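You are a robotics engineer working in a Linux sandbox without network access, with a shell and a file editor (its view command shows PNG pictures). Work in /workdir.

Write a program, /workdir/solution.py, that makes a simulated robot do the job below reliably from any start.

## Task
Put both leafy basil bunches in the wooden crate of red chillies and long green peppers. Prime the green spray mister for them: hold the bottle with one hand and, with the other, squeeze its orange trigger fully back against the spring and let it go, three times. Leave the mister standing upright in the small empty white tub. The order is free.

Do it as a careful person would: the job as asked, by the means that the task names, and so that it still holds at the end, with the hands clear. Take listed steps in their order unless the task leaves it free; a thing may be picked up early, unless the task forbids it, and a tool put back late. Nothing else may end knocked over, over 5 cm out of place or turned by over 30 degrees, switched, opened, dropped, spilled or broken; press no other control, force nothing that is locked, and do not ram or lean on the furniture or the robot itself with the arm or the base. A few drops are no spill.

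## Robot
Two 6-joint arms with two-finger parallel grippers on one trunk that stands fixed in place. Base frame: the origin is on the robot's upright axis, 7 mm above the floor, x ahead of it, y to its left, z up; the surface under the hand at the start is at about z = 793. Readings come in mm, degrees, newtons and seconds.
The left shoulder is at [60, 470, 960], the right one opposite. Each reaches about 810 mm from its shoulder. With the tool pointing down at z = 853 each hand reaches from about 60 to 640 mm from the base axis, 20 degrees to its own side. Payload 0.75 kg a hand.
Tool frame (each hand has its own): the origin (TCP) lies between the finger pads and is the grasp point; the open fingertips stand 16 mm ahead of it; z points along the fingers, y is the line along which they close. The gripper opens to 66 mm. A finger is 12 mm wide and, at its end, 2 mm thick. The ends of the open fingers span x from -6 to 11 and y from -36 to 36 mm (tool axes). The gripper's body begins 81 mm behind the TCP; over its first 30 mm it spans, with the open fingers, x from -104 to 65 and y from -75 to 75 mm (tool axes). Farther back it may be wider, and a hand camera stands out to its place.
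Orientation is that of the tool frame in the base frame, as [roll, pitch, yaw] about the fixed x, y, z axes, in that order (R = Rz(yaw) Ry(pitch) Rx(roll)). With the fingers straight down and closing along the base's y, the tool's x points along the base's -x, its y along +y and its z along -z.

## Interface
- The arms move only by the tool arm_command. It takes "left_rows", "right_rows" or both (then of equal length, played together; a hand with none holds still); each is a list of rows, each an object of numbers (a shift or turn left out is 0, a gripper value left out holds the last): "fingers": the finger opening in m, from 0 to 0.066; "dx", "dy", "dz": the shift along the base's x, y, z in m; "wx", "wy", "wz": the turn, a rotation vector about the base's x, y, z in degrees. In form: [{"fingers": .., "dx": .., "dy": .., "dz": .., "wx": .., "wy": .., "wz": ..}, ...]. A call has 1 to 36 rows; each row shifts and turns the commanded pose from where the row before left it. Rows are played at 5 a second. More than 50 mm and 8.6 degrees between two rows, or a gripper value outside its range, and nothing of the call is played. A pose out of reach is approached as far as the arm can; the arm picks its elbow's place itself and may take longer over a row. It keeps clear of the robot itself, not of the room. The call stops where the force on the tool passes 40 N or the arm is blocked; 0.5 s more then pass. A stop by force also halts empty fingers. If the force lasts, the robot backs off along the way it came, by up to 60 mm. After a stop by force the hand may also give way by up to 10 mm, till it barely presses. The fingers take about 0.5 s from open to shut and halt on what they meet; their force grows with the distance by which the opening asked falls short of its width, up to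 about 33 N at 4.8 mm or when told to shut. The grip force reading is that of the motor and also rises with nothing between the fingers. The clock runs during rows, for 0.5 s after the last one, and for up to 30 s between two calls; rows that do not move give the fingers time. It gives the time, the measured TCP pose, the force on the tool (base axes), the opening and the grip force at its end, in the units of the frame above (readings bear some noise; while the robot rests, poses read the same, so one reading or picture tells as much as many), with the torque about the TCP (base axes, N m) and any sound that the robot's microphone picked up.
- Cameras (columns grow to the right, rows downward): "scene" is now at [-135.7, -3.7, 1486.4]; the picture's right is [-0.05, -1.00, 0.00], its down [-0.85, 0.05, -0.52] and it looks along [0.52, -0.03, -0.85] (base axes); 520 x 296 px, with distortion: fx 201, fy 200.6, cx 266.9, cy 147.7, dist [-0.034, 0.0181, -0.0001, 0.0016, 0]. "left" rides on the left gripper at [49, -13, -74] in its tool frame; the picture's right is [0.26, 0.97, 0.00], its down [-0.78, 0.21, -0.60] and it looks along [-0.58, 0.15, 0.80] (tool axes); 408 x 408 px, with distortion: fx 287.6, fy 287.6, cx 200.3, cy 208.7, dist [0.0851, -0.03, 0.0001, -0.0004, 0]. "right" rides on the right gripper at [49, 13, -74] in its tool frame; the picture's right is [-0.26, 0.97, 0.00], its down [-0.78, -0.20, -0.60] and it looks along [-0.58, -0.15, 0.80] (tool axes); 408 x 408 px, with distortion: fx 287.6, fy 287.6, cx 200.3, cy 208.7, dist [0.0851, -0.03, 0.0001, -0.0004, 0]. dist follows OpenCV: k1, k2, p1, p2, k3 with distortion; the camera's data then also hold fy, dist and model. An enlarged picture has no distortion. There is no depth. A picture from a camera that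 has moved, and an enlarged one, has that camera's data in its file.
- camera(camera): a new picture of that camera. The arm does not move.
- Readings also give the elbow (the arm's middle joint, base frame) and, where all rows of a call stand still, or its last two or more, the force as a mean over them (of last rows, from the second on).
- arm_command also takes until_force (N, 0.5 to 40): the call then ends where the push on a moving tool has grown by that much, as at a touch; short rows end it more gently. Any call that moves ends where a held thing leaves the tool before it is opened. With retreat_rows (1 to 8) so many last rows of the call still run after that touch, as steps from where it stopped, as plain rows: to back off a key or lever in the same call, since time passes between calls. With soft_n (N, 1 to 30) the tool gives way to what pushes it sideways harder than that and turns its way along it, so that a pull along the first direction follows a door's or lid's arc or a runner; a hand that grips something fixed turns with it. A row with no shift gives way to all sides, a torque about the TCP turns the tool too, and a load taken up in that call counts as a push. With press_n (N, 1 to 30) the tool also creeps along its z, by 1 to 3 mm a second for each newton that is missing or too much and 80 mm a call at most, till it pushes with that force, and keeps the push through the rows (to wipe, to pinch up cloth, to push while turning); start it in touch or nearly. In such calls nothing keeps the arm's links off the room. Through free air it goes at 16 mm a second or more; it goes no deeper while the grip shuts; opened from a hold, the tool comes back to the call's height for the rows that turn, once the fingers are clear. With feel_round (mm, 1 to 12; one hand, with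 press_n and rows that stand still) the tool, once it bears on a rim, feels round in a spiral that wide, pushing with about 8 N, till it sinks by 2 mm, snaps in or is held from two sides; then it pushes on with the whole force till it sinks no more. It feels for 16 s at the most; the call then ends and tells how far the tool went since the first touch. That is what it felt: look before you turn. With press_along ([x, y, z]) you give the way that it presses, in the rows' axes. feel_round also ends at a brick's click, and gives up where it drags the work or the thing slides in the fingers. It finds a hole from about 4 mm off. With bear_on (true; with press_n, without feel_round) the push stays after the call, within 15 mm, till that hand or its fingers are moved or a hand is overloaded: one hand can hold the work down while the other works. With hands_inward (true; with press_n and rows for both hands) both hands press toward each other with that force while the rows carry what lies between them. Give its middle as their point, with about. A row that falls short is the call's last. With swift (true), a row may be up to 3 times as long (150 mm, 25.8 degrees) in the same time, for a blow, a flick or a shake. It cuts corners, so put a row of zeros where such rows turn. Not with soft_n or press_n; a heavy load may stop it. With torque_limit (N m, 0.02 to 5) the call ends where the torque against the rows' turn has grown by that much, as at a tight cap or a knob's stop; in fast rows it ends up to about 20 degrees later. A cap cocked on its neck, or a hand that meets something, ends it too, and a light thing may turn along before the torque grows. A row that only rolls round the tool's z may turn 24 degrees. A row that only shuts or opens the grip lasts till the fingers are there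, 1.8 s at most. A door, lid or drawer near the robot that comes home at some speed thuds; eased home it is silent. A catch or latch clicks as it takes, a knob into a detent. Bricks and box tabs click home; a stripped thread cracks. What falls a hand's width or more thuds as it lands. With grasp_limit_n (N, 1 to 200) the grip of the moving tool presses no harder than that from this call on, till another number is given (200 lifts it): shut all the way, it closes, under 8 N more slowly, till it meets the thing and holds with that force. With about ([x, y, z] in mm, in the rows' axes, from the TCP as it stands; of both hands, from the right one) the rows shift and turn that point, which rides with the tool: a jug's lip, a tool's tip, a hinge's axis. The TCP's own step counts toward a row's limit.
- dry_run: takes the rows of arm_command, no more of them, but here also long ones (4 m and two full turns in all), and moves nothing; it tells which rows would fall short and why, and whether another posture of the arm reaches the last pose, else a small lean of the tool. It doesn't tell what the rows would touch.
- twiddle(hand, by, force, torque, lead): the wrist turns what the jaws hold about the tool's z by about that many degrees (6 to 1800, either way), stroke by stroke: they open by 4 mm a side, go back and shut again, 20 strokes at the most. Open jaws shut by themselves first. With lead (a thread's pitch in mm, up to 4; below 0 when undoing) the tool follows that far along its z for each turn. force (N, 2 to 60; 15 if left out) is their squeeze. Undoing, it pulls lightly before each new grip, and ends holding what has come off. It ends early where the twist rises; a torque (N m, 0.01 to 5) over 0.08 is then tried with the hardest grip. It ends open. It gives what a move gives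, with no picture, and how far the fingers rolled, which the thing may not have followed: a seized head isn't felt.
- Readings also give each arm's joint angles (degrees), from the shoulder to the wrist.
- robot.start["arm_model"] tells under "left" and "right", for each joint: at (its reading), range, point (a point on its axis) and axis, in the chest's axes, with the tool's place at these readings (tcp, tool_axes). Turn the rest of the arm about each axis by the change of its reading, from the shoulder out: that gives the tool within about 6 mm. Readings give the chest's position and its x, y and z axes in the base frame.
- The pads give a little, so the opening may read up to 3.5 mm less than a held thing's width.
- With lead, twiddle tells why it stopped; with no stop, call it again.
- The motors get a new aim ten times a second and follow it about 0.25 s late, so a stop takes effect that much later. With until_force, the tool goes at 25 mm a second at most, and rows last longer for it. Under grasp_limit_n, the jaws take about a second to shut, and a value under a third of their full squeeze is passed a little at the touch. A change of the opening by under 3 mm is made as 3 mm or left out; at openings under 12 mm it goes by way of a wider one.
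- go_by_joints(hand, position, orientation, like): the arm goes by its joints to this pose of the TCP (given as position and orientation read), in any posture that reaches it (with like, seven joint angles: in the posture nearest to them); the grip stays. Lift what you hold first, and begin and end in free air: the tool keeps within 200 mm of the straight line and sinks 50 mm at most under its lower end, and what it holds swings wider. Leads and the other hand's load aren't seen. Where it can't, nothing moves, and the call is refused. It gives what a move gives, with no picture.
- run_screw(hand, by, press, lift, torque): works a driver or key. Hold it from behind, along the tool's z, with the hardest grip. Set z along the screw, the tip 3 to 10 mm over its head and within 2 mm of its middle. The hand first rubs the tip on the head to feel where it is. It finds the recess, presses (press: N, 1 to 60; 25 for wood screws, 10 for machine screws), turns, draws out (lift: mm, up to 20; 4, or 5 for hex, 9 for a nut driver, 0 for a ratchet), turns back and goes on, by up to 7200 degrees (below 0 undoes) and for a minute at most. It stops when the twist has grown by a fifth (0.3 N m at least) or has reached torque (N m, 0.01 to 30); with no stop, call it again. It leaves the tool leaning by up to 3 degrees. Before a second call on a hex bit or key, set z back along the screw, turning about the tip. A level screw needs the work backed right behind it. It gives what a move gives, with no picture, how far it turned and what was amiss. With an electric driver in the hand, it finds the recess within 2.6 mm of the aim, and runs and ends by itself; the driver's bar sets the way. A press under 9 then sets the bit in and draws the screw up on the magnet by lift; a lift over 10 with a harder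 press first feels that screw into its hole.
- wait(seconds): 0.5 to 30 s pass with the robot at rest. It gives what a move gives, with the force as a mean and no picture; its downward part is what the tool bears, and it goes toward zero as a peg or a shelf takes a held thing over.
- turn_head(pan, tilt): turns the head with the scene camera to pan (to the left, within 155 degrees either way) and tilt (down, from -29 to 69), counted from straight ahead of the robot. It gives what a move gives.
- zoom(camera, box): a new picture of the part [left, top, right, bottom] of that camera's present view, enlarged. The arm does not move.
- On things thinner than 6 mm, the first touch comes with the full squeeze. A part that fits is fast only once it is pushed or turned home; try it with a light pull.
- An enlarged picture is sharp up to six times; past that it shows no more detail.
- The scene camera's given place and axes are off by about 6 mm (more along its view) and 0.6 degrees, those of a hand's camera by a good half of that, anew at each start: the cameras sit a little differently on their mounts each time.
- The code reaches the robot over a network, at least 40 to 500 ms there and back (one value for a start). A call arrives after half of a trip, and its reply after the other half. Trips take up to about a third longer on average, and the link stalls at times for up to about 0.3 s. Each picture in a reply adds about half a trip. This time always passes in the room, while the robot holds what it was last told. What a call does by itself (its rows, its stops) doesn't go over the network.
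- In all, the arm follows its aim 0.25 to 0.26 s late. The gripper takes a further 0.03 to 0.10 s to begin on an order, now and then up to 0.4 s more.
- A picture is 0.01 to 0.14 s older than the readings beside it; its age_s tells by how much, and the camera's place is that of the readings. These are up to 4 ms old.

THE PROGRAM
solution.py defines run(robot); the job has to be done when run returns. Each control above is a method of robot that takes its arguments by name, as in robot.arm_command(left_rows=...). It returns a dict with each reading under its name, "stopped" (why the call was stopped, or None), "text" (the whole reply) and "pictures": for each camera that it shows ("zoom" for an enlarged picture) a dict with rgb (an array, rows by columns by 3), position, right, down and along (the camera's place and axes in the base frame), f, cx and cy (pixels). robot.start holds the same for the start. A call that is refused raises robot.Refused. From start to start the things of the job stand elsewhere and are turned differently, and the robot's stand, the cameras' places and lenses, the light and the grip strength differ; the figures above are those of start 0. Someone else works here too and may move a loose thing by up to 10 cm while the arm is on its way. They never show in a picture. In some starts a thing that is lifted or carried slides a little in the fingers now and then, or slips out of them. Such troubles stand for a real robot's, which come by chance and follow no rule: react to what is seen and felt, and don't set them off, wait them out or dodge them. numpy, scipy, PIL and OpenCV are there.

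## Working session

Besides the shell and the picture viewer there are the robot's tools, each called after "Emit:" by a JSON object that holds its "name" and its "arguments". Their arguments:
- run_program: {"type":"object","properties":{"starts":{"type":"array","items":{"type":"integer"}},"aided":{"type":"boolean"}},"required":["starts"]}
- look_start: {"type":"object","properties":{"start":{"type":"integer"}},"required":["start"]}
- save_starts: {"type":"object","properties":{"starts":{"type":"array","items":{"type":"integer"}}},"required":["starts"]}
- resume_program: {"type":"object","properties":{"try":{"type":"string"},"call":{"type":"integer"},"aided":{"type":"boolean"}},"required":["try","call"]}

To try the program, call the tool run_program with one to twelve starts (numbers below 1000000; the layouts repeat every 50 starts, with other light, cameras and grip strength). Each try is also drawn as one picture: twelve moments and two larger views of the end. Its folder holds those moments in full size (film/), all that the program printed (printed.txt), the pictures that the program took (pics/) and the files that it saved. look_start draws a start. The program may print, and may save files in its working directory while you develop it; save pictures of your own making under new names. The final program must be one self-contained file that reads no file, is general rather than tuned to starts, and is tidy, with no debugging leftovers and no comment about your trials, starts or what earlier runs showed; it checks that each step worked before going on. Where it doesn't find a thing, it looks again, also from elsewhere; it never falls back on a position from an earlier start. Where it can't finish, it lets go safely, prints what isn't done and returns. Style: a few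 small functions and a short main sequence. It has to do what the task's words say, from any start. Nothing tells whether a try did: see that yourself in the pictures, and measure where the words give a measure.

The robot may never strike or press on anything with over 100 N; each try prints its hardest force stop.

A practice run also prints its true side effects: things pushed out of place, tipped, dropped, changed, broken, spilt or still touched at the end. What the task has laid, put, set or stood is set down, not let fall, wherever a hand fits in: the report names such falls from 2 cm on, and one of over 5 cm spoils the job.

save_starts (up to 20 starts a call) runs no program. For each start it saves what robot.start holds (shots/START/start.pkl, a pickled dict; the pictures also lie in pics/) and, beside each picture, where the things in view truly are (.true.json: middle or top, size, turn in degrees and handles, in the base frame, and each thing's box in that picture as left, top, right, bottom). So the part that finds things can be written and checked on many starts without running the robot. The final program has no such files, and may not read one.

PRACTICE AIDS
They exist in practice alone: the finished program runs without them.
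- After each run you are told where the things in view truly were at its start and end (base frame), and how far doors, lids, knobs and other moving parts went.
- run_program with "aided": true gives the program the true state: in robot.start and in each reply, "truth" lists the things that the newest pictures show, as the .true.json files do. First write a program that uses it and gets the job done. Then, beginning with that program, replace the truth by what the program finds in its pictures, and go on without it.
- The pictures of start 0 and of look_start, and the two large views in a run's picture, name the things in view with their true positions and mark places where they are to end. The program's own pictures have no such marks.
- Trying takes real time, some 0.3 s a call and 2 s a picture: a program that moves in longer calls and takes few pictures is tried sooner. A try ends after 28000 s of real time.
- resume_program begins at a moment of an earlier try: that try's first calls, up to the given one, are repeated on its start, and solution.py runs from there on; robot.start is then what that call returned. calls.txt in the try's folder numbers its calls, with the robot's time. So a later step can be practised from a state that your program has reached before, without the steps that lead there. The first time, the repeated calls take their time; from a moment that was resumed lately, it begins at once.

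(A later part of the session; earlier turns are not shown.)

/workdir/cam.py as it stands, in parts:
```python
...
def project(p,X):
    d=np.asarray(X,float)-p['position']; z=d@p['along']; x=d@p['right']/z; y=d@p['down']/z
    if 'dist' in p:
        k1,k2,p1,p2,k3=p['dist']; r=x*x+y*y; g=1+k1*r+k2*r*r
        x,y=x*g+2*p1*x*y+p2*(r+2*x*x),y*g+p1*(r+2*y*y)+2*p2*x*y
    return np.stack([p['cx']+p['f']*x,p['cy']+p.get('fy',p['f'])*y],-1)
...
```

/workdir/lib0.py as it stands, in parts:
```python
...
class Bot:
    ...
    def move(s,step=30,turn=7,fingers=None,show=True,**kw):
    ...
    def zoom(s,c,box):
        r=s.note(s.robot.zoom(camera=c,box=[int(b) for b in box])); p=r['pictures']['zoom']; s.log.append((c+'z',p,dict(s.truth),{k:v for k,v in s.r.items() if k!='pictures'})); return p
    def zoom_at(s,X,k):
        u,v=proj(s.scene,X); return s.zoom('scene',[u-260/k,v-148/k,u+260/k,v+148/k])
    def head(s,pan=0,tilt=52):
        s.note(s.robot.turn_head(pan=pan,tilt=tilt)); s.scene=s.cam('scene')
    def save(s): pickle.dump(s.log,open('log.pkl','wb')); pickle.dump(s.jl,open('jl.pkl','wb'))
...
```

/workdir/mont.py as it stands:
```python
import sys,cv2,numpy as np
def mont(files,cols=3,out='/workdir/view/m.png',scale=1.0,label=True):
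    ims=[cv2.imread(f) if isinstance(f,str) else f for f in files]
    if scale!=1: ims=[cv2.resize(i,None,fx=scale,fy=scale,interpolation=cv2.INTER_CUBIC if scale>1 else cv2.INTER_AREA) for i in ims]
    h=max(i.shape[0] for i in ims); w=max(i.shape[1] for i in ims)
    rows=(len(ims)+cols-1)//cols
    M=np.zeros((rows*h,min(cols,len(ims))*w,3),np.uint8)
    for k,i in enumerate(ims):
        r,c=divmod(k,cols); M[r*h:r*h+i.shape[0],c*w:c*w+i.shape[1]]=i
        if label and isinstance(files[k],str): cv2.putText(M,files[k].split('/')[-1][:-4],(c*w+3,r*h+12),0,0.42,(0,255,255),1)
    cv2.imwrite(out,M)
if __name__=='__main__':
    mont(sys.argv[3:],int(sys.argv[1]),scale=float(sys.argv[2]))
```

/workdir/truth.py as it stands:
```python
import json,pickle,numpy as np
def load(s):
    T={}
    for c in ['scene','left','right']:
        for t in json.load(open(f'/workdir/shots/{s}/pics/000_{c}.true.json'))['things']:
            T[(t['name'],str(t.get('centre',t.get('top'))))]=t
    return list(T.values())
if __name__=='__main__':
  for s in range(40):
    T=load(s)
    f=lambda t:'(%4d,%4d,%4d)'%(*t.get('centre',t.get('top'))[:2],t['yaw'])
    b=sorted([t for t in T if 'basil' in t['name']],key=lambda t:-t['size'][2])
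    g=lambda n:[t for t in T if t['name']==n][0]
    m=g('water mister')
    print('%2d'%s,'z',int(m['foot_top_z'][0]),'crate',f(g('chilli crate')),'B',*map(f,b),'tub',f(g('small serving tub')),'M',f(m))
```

Emit:
{"name": "run_program", "arguments": {"starts": [8,11,25], "aided": true}}

```text
start 8: the program ran to its end; ended at 147 s after 121 calls; force stops 0; side effects: none; picture: runs/008_start8/film.png
truly, at the start (base frame, mm): basil bunch middle [325.0, 114.0, 844.0], turned 3.0 degrees; chilli crate middle [365.0, 366.0, 849.0], turned -87.0 degrees; basil bunch middle [346.0, -20.0, 836.0], turned -2.0 degrees; water mister middle [293.0, -184.0, 920.0], turned 103.0 degrees; water mister trigger middle [299.0, -214.0, 988.0], turned to -0.0 degrees (shut 0.0, open 20.0); small serving tub top [445.0, -145.0, 811.0], turned 31.0 degrees; red chilli middle [374.0, 259.0, 836.0], turned -172.0 degrees; red chilli middle [348.0, 285.0, 820.0], turned -175.0 degrees; red chilli middle [289.0, 291.0, 821.0], turned 111.0 degrees; pink beef tomato middle [457.0, 148.0, 844.0], turned -78.0 degrees; yellow oxheart tomato middle [525.0, 245.0, 946.0], turned -75.0 degrees; red chilli middle [372.0, 297.0, 836.0], turned -166.0 degrees; small serving tub middle [445.0, -145.0, 835.0], turned 31.0 degrees; yellow oxheart tomato middle [554.0, 159.0, 932.0], turned -73.0 degrees; red chilli middle [430.0, 281.0, 858.0], turned -148.0 degrees; red chilli middle [405.0, 292.0, 823.0], turned 171.0 degrees
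truly, at the end (base frame, mm): basil bunch middle [306.0, 48.0, 844.0], turned 2.0 degrees; chilli crate middle [365.0, 366.0, 849.0], turned -87.0 degrees; basil bunch middle [340.0, -24.0, 836.0], turned -2.0 degrees; water mister middle [293.0, -184.0, 920.0], turned 103.0 degrees; water mister trigger middle [299.0, -214.0, 988.0], turned to -0.0 degrees (shut 0.0, open 20.0); small serving tub top [445.0, -145.0, 811.0], turned 31.0 degrees; small serving tub middle [445.0, -145.0, 835.0], turned 31.0 degrees; pink beef tomato middle [457.0, 148.0, 844.0], turned -78.0 degrees; pickling cucumber middle [611.0, -42.0, 957.0], turned 97.0 degrees; yellow oxheart tomato middle [554.0, 159.0, 932.0], turned -73.0 degrees; pickling cucumber middle [614.0, 43.0, 933.0], turned 92.0 degrees; pickling cucumber middle [619.0, -21.0, 866.0], turned -92.0 degrees; pickling cucumber middle [616.0, -84.0, 874.0], turned -153.0 degrees; pickling cucumber middle [618.0, 45.0, 863.0], turned -139.0 degrees; red chilli middle [374.0, 259.0, 836.0], turned -172.0 degrees; pickling cucumber middle [617.0, -88.0, 829.0], turned -79.0 degrees
truly, parts that move: water mister trigger turns from 0 (shut) to 20 (open) degrees: -0 at the start, -0 to -0 on the way, -0 at the end
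113 5 28 z 27 w 0.0 [w 0.0 f 24.4 rel [ 18 -58  31] tilt 0 up 36] [w 0.0 f 24.3 rel [ 22 -52  34] tilt 0 up 36] dyaw 0
113 5 20 z 19 w 49.3 [w 49.3 f 3.9 rel [  3  -3 -17] tilt 2 up 73] [w 49.3 f 3.7 rel [  3  -2 -17] tilt 0 up 77] dyaw 0
113 10 28 z 27 w 49.1 [w 48.8 f 8.3 rel [ 1 -2 -9] tilt 2 up 73] [w 48.8 f 8.6 rel [ 1 -2 -8] tilt 0 up 77] dyaw 0
113 10 36 z 34 w 47.3 [w 47.3 f 8.3 rel [ 2 -1 -3] tilt 2 up 75] [w 47.3 f 8.7 rel [ 1 -2 -2] tilt 0 up 78] dyaw 0
113 15 28 z 28 w 48.0 [w 47.7 f 12.8 rel [ 1 -3 -9] tilt 2 up 73] [w 47.7 f 13.5 rel [ 1 -3 -8] tilt 0 up 77] dyaw 0
112 5 28 z 25 w 56.8 [w 54.8 f 4.5 rel [3 1 1] tilt 1 up 56] [w 54.8 f 4.2 rel [3 1 1] tilt 2 up 50] dyaw 0
112 5 20 z 16 w 57.2 [w 53.9 f 5.1 rel [ 2  2 -6] tilt 1 up 55] [w 53.9 f 5.5 rel [ 2  1 -5] tilt 2 up 53] dyaw 0
112 10 28 z 24 w 53.9 [w 53.7 f 8.4 rel [ 4  1 -4] tilt 3 up 61] [w 53.7 f 8.6 rel [ 2  0 -5] tilt 1 up 56] dyaw 0
112 10 36 z 32 w 55.4 [w 55.4 f 8.2 rel [2 1 4] tilt 3 up 61] [w 55.4 f 8.3 rel [1 0 4] tilt 2 up 52] dyaw 0
112 15 28 z 26 w 53.9 [w 53.9 f 14.1 rel [ 1  1 -3] tilt 2 up 60] [w 53.9 f 13.7 rel [ 1 -1 -3] tilt 1 up 55] dyaw 0

start 11: the program ran to its end; ended at 138 s after 121 calls; force stops 0; side effects: none; picture: runs/008_start11/film.png
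truly, at the start (base frame, mm): basil bunch middle [373.0, 84.0, 836.0], turned 6.0 degrees; chilli crate middle [400.0, 337.0, 840.0], turned -84.0 degrees; basil bunch middle [382.0, -5.0, 828.0], turned 6.0 degrees; water mister middle [425.0, -134.0, 912.0], turned -68.0 degrees; water mister trigger middle [414.0, -105.0, 980.0], turned to -0.0 degrees (shut 0.0, open 20.0); small serving tub top [528.0, -53.0, 802.0], turned -84.0 degrees; red chilli middle [365.0, 222.0, 812.0], turned 11.0 degrees; red chilli middle [414.0, 231.0, 828.0], turned -169.0 degrees; red chilli middle [313.0, 256.0, 810.0], turned 104.0 degrees; red chilli middle [328.0, 259.0, 812.0], turned 113.0 degrees; red chilli middle [387.0, 255.0, 811.0], turned -172.0 degrees; red chilli middle [397.0, 239.0, 814.0], turned -163.0 degrees; red chilli middle [409.0, 204.0, 810.0], turned -12.0 degrees; red chilli middle [411.0, 269.0, 828.0], turned -164.0 degrees; long green pepper middle [362.0, 352.0, 851.0], turned 90.0 degrees; yellow oxheart tomato middle [566.0, 224.0, 938.0], turned -72.0 degrees
truly, at the end (base frame, mm): basil bunch middle [372.0, 69.0, 836.0], turned 2.0 degrees; chilli crate middle [400.0, 337.0, 840.0], turned -84.0 degrees; basil bunch middle [378.0, -20.0, 828.0], turned 0.0 degrees; water mister middle [425.0, -134.0, 912.0], turned -68.0 degrees; water mister trigger middle [414.0, -105.0, 980.0], turned to -0.0 degrees (shut 0.0, open 20.0); small serving tub top [528.0, -53.0, 802.0], turned -84.0 degrees; small serving tub middle [528.0, -53.0, 827.0], turned -84.0 degrees; pink beef tomato middle [503.0, 124.0, 836.0], turned -75.0 degrees; red chilli middle [414.0, 231.0, 828.0], turned -169.0 degrees; yellow oxheart tomato middle [599.0, 139.0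, 923.0], turned -70.0 degrees; red chilli middle [397.0, 239.0, 814.0], turned -163.0 degrees; red chilli middle [387.0, 255.0, 811.0], turned -172.0 degrees; pickling cucumber middle [664.0, 26.0, 924.0], turned 95.0 degrees; pickling cucumber middle [665.0, -59.0, 904.0], turned 127.0 degrees; pickling cucumber middle [666.0, -59.0, 948.0], turned 100.0 degrees; pickling cucumber middle [668.0, 29.0, 854.0], turned -136.0 degrees
truly, parts that move: water mister trigger turns from 0 (shut) to 20 (open) degrees: -0 at the start, -0 to -0 on the way, -0 at the end
113 5 28 z 25 w 49.4 [w 49.4 f 5.6 rel [  2  -3 -12] tilt 3 up 73] [w 49.4 f 5.2 rel [  1  -3 -12] tilt 0 up 81] dyaw 0
113 5 20 z 18 w 49.7 [w 49.7 f 4.1 rel [  1  -3 -19] tilt 2 up 72] [w 49.9 f 4.2 rel [  0  -3 -18] tilt 0 up 79] dyaw 0
113 10 28 z 26 w 49.1 [w 49.1 f 8.0 rel [  0  -4 -11] tilt 3 up 72] [w 49.1 f 8.5 rel [ -1  -3 -11] tilt 0 up 79] dyaw 0
113 10 36 z 33 w 47.8 [w 47.8 f 8.2 rel [ 0 -3 -4] tilt 3 up 74] [w 47.8 f 8.2 rel [ 0 -3 -3] tilt 0 up 81] dyaw 0
113 15 28 z 28 w 47.6 [w 47.6 f 13.9 rel [ 2 -4 -9] tilt 2 up 71] [w 47.6 f 13.6 rel [ 1 -3 -8] tilt 0 up 77] dyaw 0
112 5 28 z 26 w 56.7 [w 56.7 f 4.8 rel [-1 -2 -4] tilt 3 up 58] [w 56.7 f 3.9 rel [ 0 -2 -3] tilt 1 up 53] dyaw 0
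112 5 20 z 17 w 55.4 [w 55.4 f 5.5 rel [  2  -1 -12] tilt 3 up 58] [w 55.4 f 4.5 rel [  1  -2 -12] tilt 1 up 55] dyaw 0
112 10 28 z 26 w 54.6 [w 54.6 f 7.4 rel [ 2 -1 -3] tilt 3 up 58] [w 54.3 f 7.6 rel [ 2 -1 -2] tilt 1 up 54] dyaw 0
112 10 36 z 30 w 55.1 [w 54.9 f 8.4 rel [ 1 -1  1] tilt 3 up 61] [w 54.9 f 8.2 rel [ 1 -1  2] tilt 1 up 54] dyaw 0
112 15 28 z 26 w 53.3 [w 53.3 f 14.3 rel [ 2 -1 -3] tilt 3 up 56] [w 53.3 f 14.2 rel [ 2 -1 -3] tilt 2 up 52] dyaw 0

start 25: the program ran to its end; ended at 138 s after 121 calls; force stops 0; side effects: none; picture: runs/008_start25/film.png
truly, at the start (base frame, mm): basil bunch middle [332.0, 107.0, 840.0], turned 3.0 degrees; chilli crate middle [373.0, 358.0, 845.0], turned -87.0 degrees; basil bunch middle [337.0, 17.0, 832.0], turned 3.0 degrees; water mister middle [327.0, -179.0, 916.0], turned 25.0 degrees; water mister trigger middle [299.0, -192.0, 984.0], turned to -0.0 degrees (shut 0.0, open 20.0); small serving tub top [509.0, -53.0, 807.0], turned -94.0 degrees; red chilli middle [381.0, 251.0, 832.0], turned -172.0 degrees; red chilli middle [364.0, 260.0, 819.0], turned -166.0 degrees; red chilli middle [355.0, 277.0, 816.0], turned -175.0 degrees; red chilli middle [297.0, 284.0, 817.0], turned 110.0 degrees; small serving tub middle [509.0, -53.0, 831.0], turned -94.0 degrees; pink beef tomato middle [464.0, 140.0, 840.0], turned -78.0 degrees; yellow oxheart tomato middle [533.0, 236.0, 942.0], turned -75.0 degrees; red chilli middle [380.0, 290.0, 832.0], turned -167.0 degrees; yellow oxheart tomato middle [561.0, 150.0, 928.0], turned -73.0 degrees; red chilli middle [437.0, 273.0, 854.0], turned -148.0 degrees
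truly, at the end (base frame, mm): basil bunch middle [326.0, 75.0, 840.0], turned -4.0 degrees; chilli crate middle [373.0, 358.0, 845.0], turned -87.0 degrees; basil bunch middle [315.0, -38.0, 832.0], turned 15.0 degrees; water mister middle [327.0, -179.0, 916.0], turned 25.0 degrees; water mister trigger middle [299.0, -192.0, 984.0], turned to -0.0 degrees (shut 0.0, open 20.0); small serving tub middle [509.0, -53.0, 831.0], turned -94.0 degrees; pink beef tomato middle [464.0, 140.0, 840.0], turned -78.0 degrees; pickling cucumber middle [607.0, -23.0, 905.0], turned 93.0 degrees; pickling cucumber middle [617.0, -51.0, 908.0], turned 124.0 degrees; pickling cucumber middle [614.0, 8.0, 896.0], turned 141.0 degrees; pickling cucumber middle [617.0, -51.0, 953.0], turned 97.0 degrees; yellow oxheart tomato middle [561.0, 150.0, 928.0], turned -73.0 degrees; pickling cucumber middle [620.0, 34.0, 929.0], turned 92.0 degrees; pickling cucumber middle [625.0, -30.0, 862.0], turned -93.0 degrees; pickling cucumber middle [622.0, -93.0, 869.0], turned -153.0 degrees; pickling cucumber middle [624.0, 36.0, 859.0], turned -139.0 degrees
truly, parts that move: water mister trigger turns from 0 (shut) to 20 (open) degrees: -0 at the start, -0 to -0 on the way, -0 at the end
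113 5 28 z 26 w 48.1 [w 47.8 f 5.2 rel [  1  -7 -10] tilt 2 up 77] [w 47.8 f 4.8 rel [  2  -7 -10] tilt 1 up 78] dyaw 0
113 5 20 z 20 w 49.2 [w 49.2 f 3.6 rel [  0  -7 -17] tilt 2 up 76] [w 49.2 f 4.1 rel [  1  -7 -16] tilt 1 up 77] dyaw 0
113 10 28 z 26 w 48.5 [w 48.5 f 8.7 rel [ -2  -7 -10] tilt 2 up 77] [w 48.5 f 8.6 rel [-3 -6 -9] tilt 1 up 78] dyaw 0
113 10 36 z 35 w 44.4 [w 44.4 f 8.3 rel [ 0 -5 -2] tilt 3 up 76] [w 44.4 f 8.2 rel [-1 -5 -1] tilt 1 up 78] dyaw 0
113 15 28 z 28 w 46.5 [w 46.5 f 12.5 rel [ 0 -7 -8] tilt 3 up 74] [w 46.5 f 13.1 rel [-1 -7 -8] tilt 1 up 77] dyaw 0
112 5 28 z 26 w 50.6 [w 50.6 f 5.4 rel [ 3 -6 -2] tilt 3 up 60] [w 49.2 f 4.4 rel [ 5 -5 -2] tilt 3 up 58] dyaw 0
112 5 20 z 19 w 50.8 [w 50.8 f 4.7 rel [  1  -7 -10] tilt 3 up 60] [w 50.8 f 4.2 rel [ 1 -7 -9] tilt 0 up 66] dyaw 0
112 10 28 z 23 w 50.1 [w 49.2 f 7.9 rel [ 6 -4  9] tilt 26 up 50] [w 49.2 f 8.5 rel [ 6 -5 10] tilt 26 up 48] dyaw 0
112 10 36 z 33 w 51.5 [w 51.5 f 8.1 rel [ 1 -6  5] tilt 3 up 60] [w 51.5 f 8.7 rel [ 0 -6  5] tilt 2 up 55] dyaw 0
112 15 28 z 25 w 49.0 [w 49.0 f 14.6 rel [ 2 -7 -3] tilt 3 up 61] [w 47.8 f 15.0 rel [ 3 -6 -2] tilt 0 up 50] dyaw 0
```

```bash
cd /workdir; cat > exp3.py <<'E'
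def run(robot):
    b=Bot(robot)
    b.move(left=([300,470,1150],None),right=([300,-520,1150],None),show=False)
    b.head(0,52)
    b.zoom('scene',[120,70,400,210])
    b.zoom_at([400,-200,870],3)
    b.zoom_at(b.truth['water mister']['centre'],4.5)
    b.zoom_at(b.truth['chilli crate']['centre'],3.3)
    b.save()
E
cat lib0.py exp3.py > solution.py
python3 - <<'E'
import pickle,numpy as np,cv2
from cam import *
from truth import load
from mont import mont
ims=[]
for s in range(40):
    p=pickle.load(open(f'shots/{s}/start.pkl','rb'))['pictures']['scene']
    m=[t for t in load(s) if t['name']=='water mister'][0]
    u,v=project(p,np.array(m['centre'])+[0,80,0]).astype(int)
    im=cv2.getRectSubPix(np.ascontiguousarray(p['rgb'][...,::-1]),(96,76),(float(u),float(v)))
    ims.append(im)
mont(ims,8,scale=2)
E
```

```text
(no output)
```

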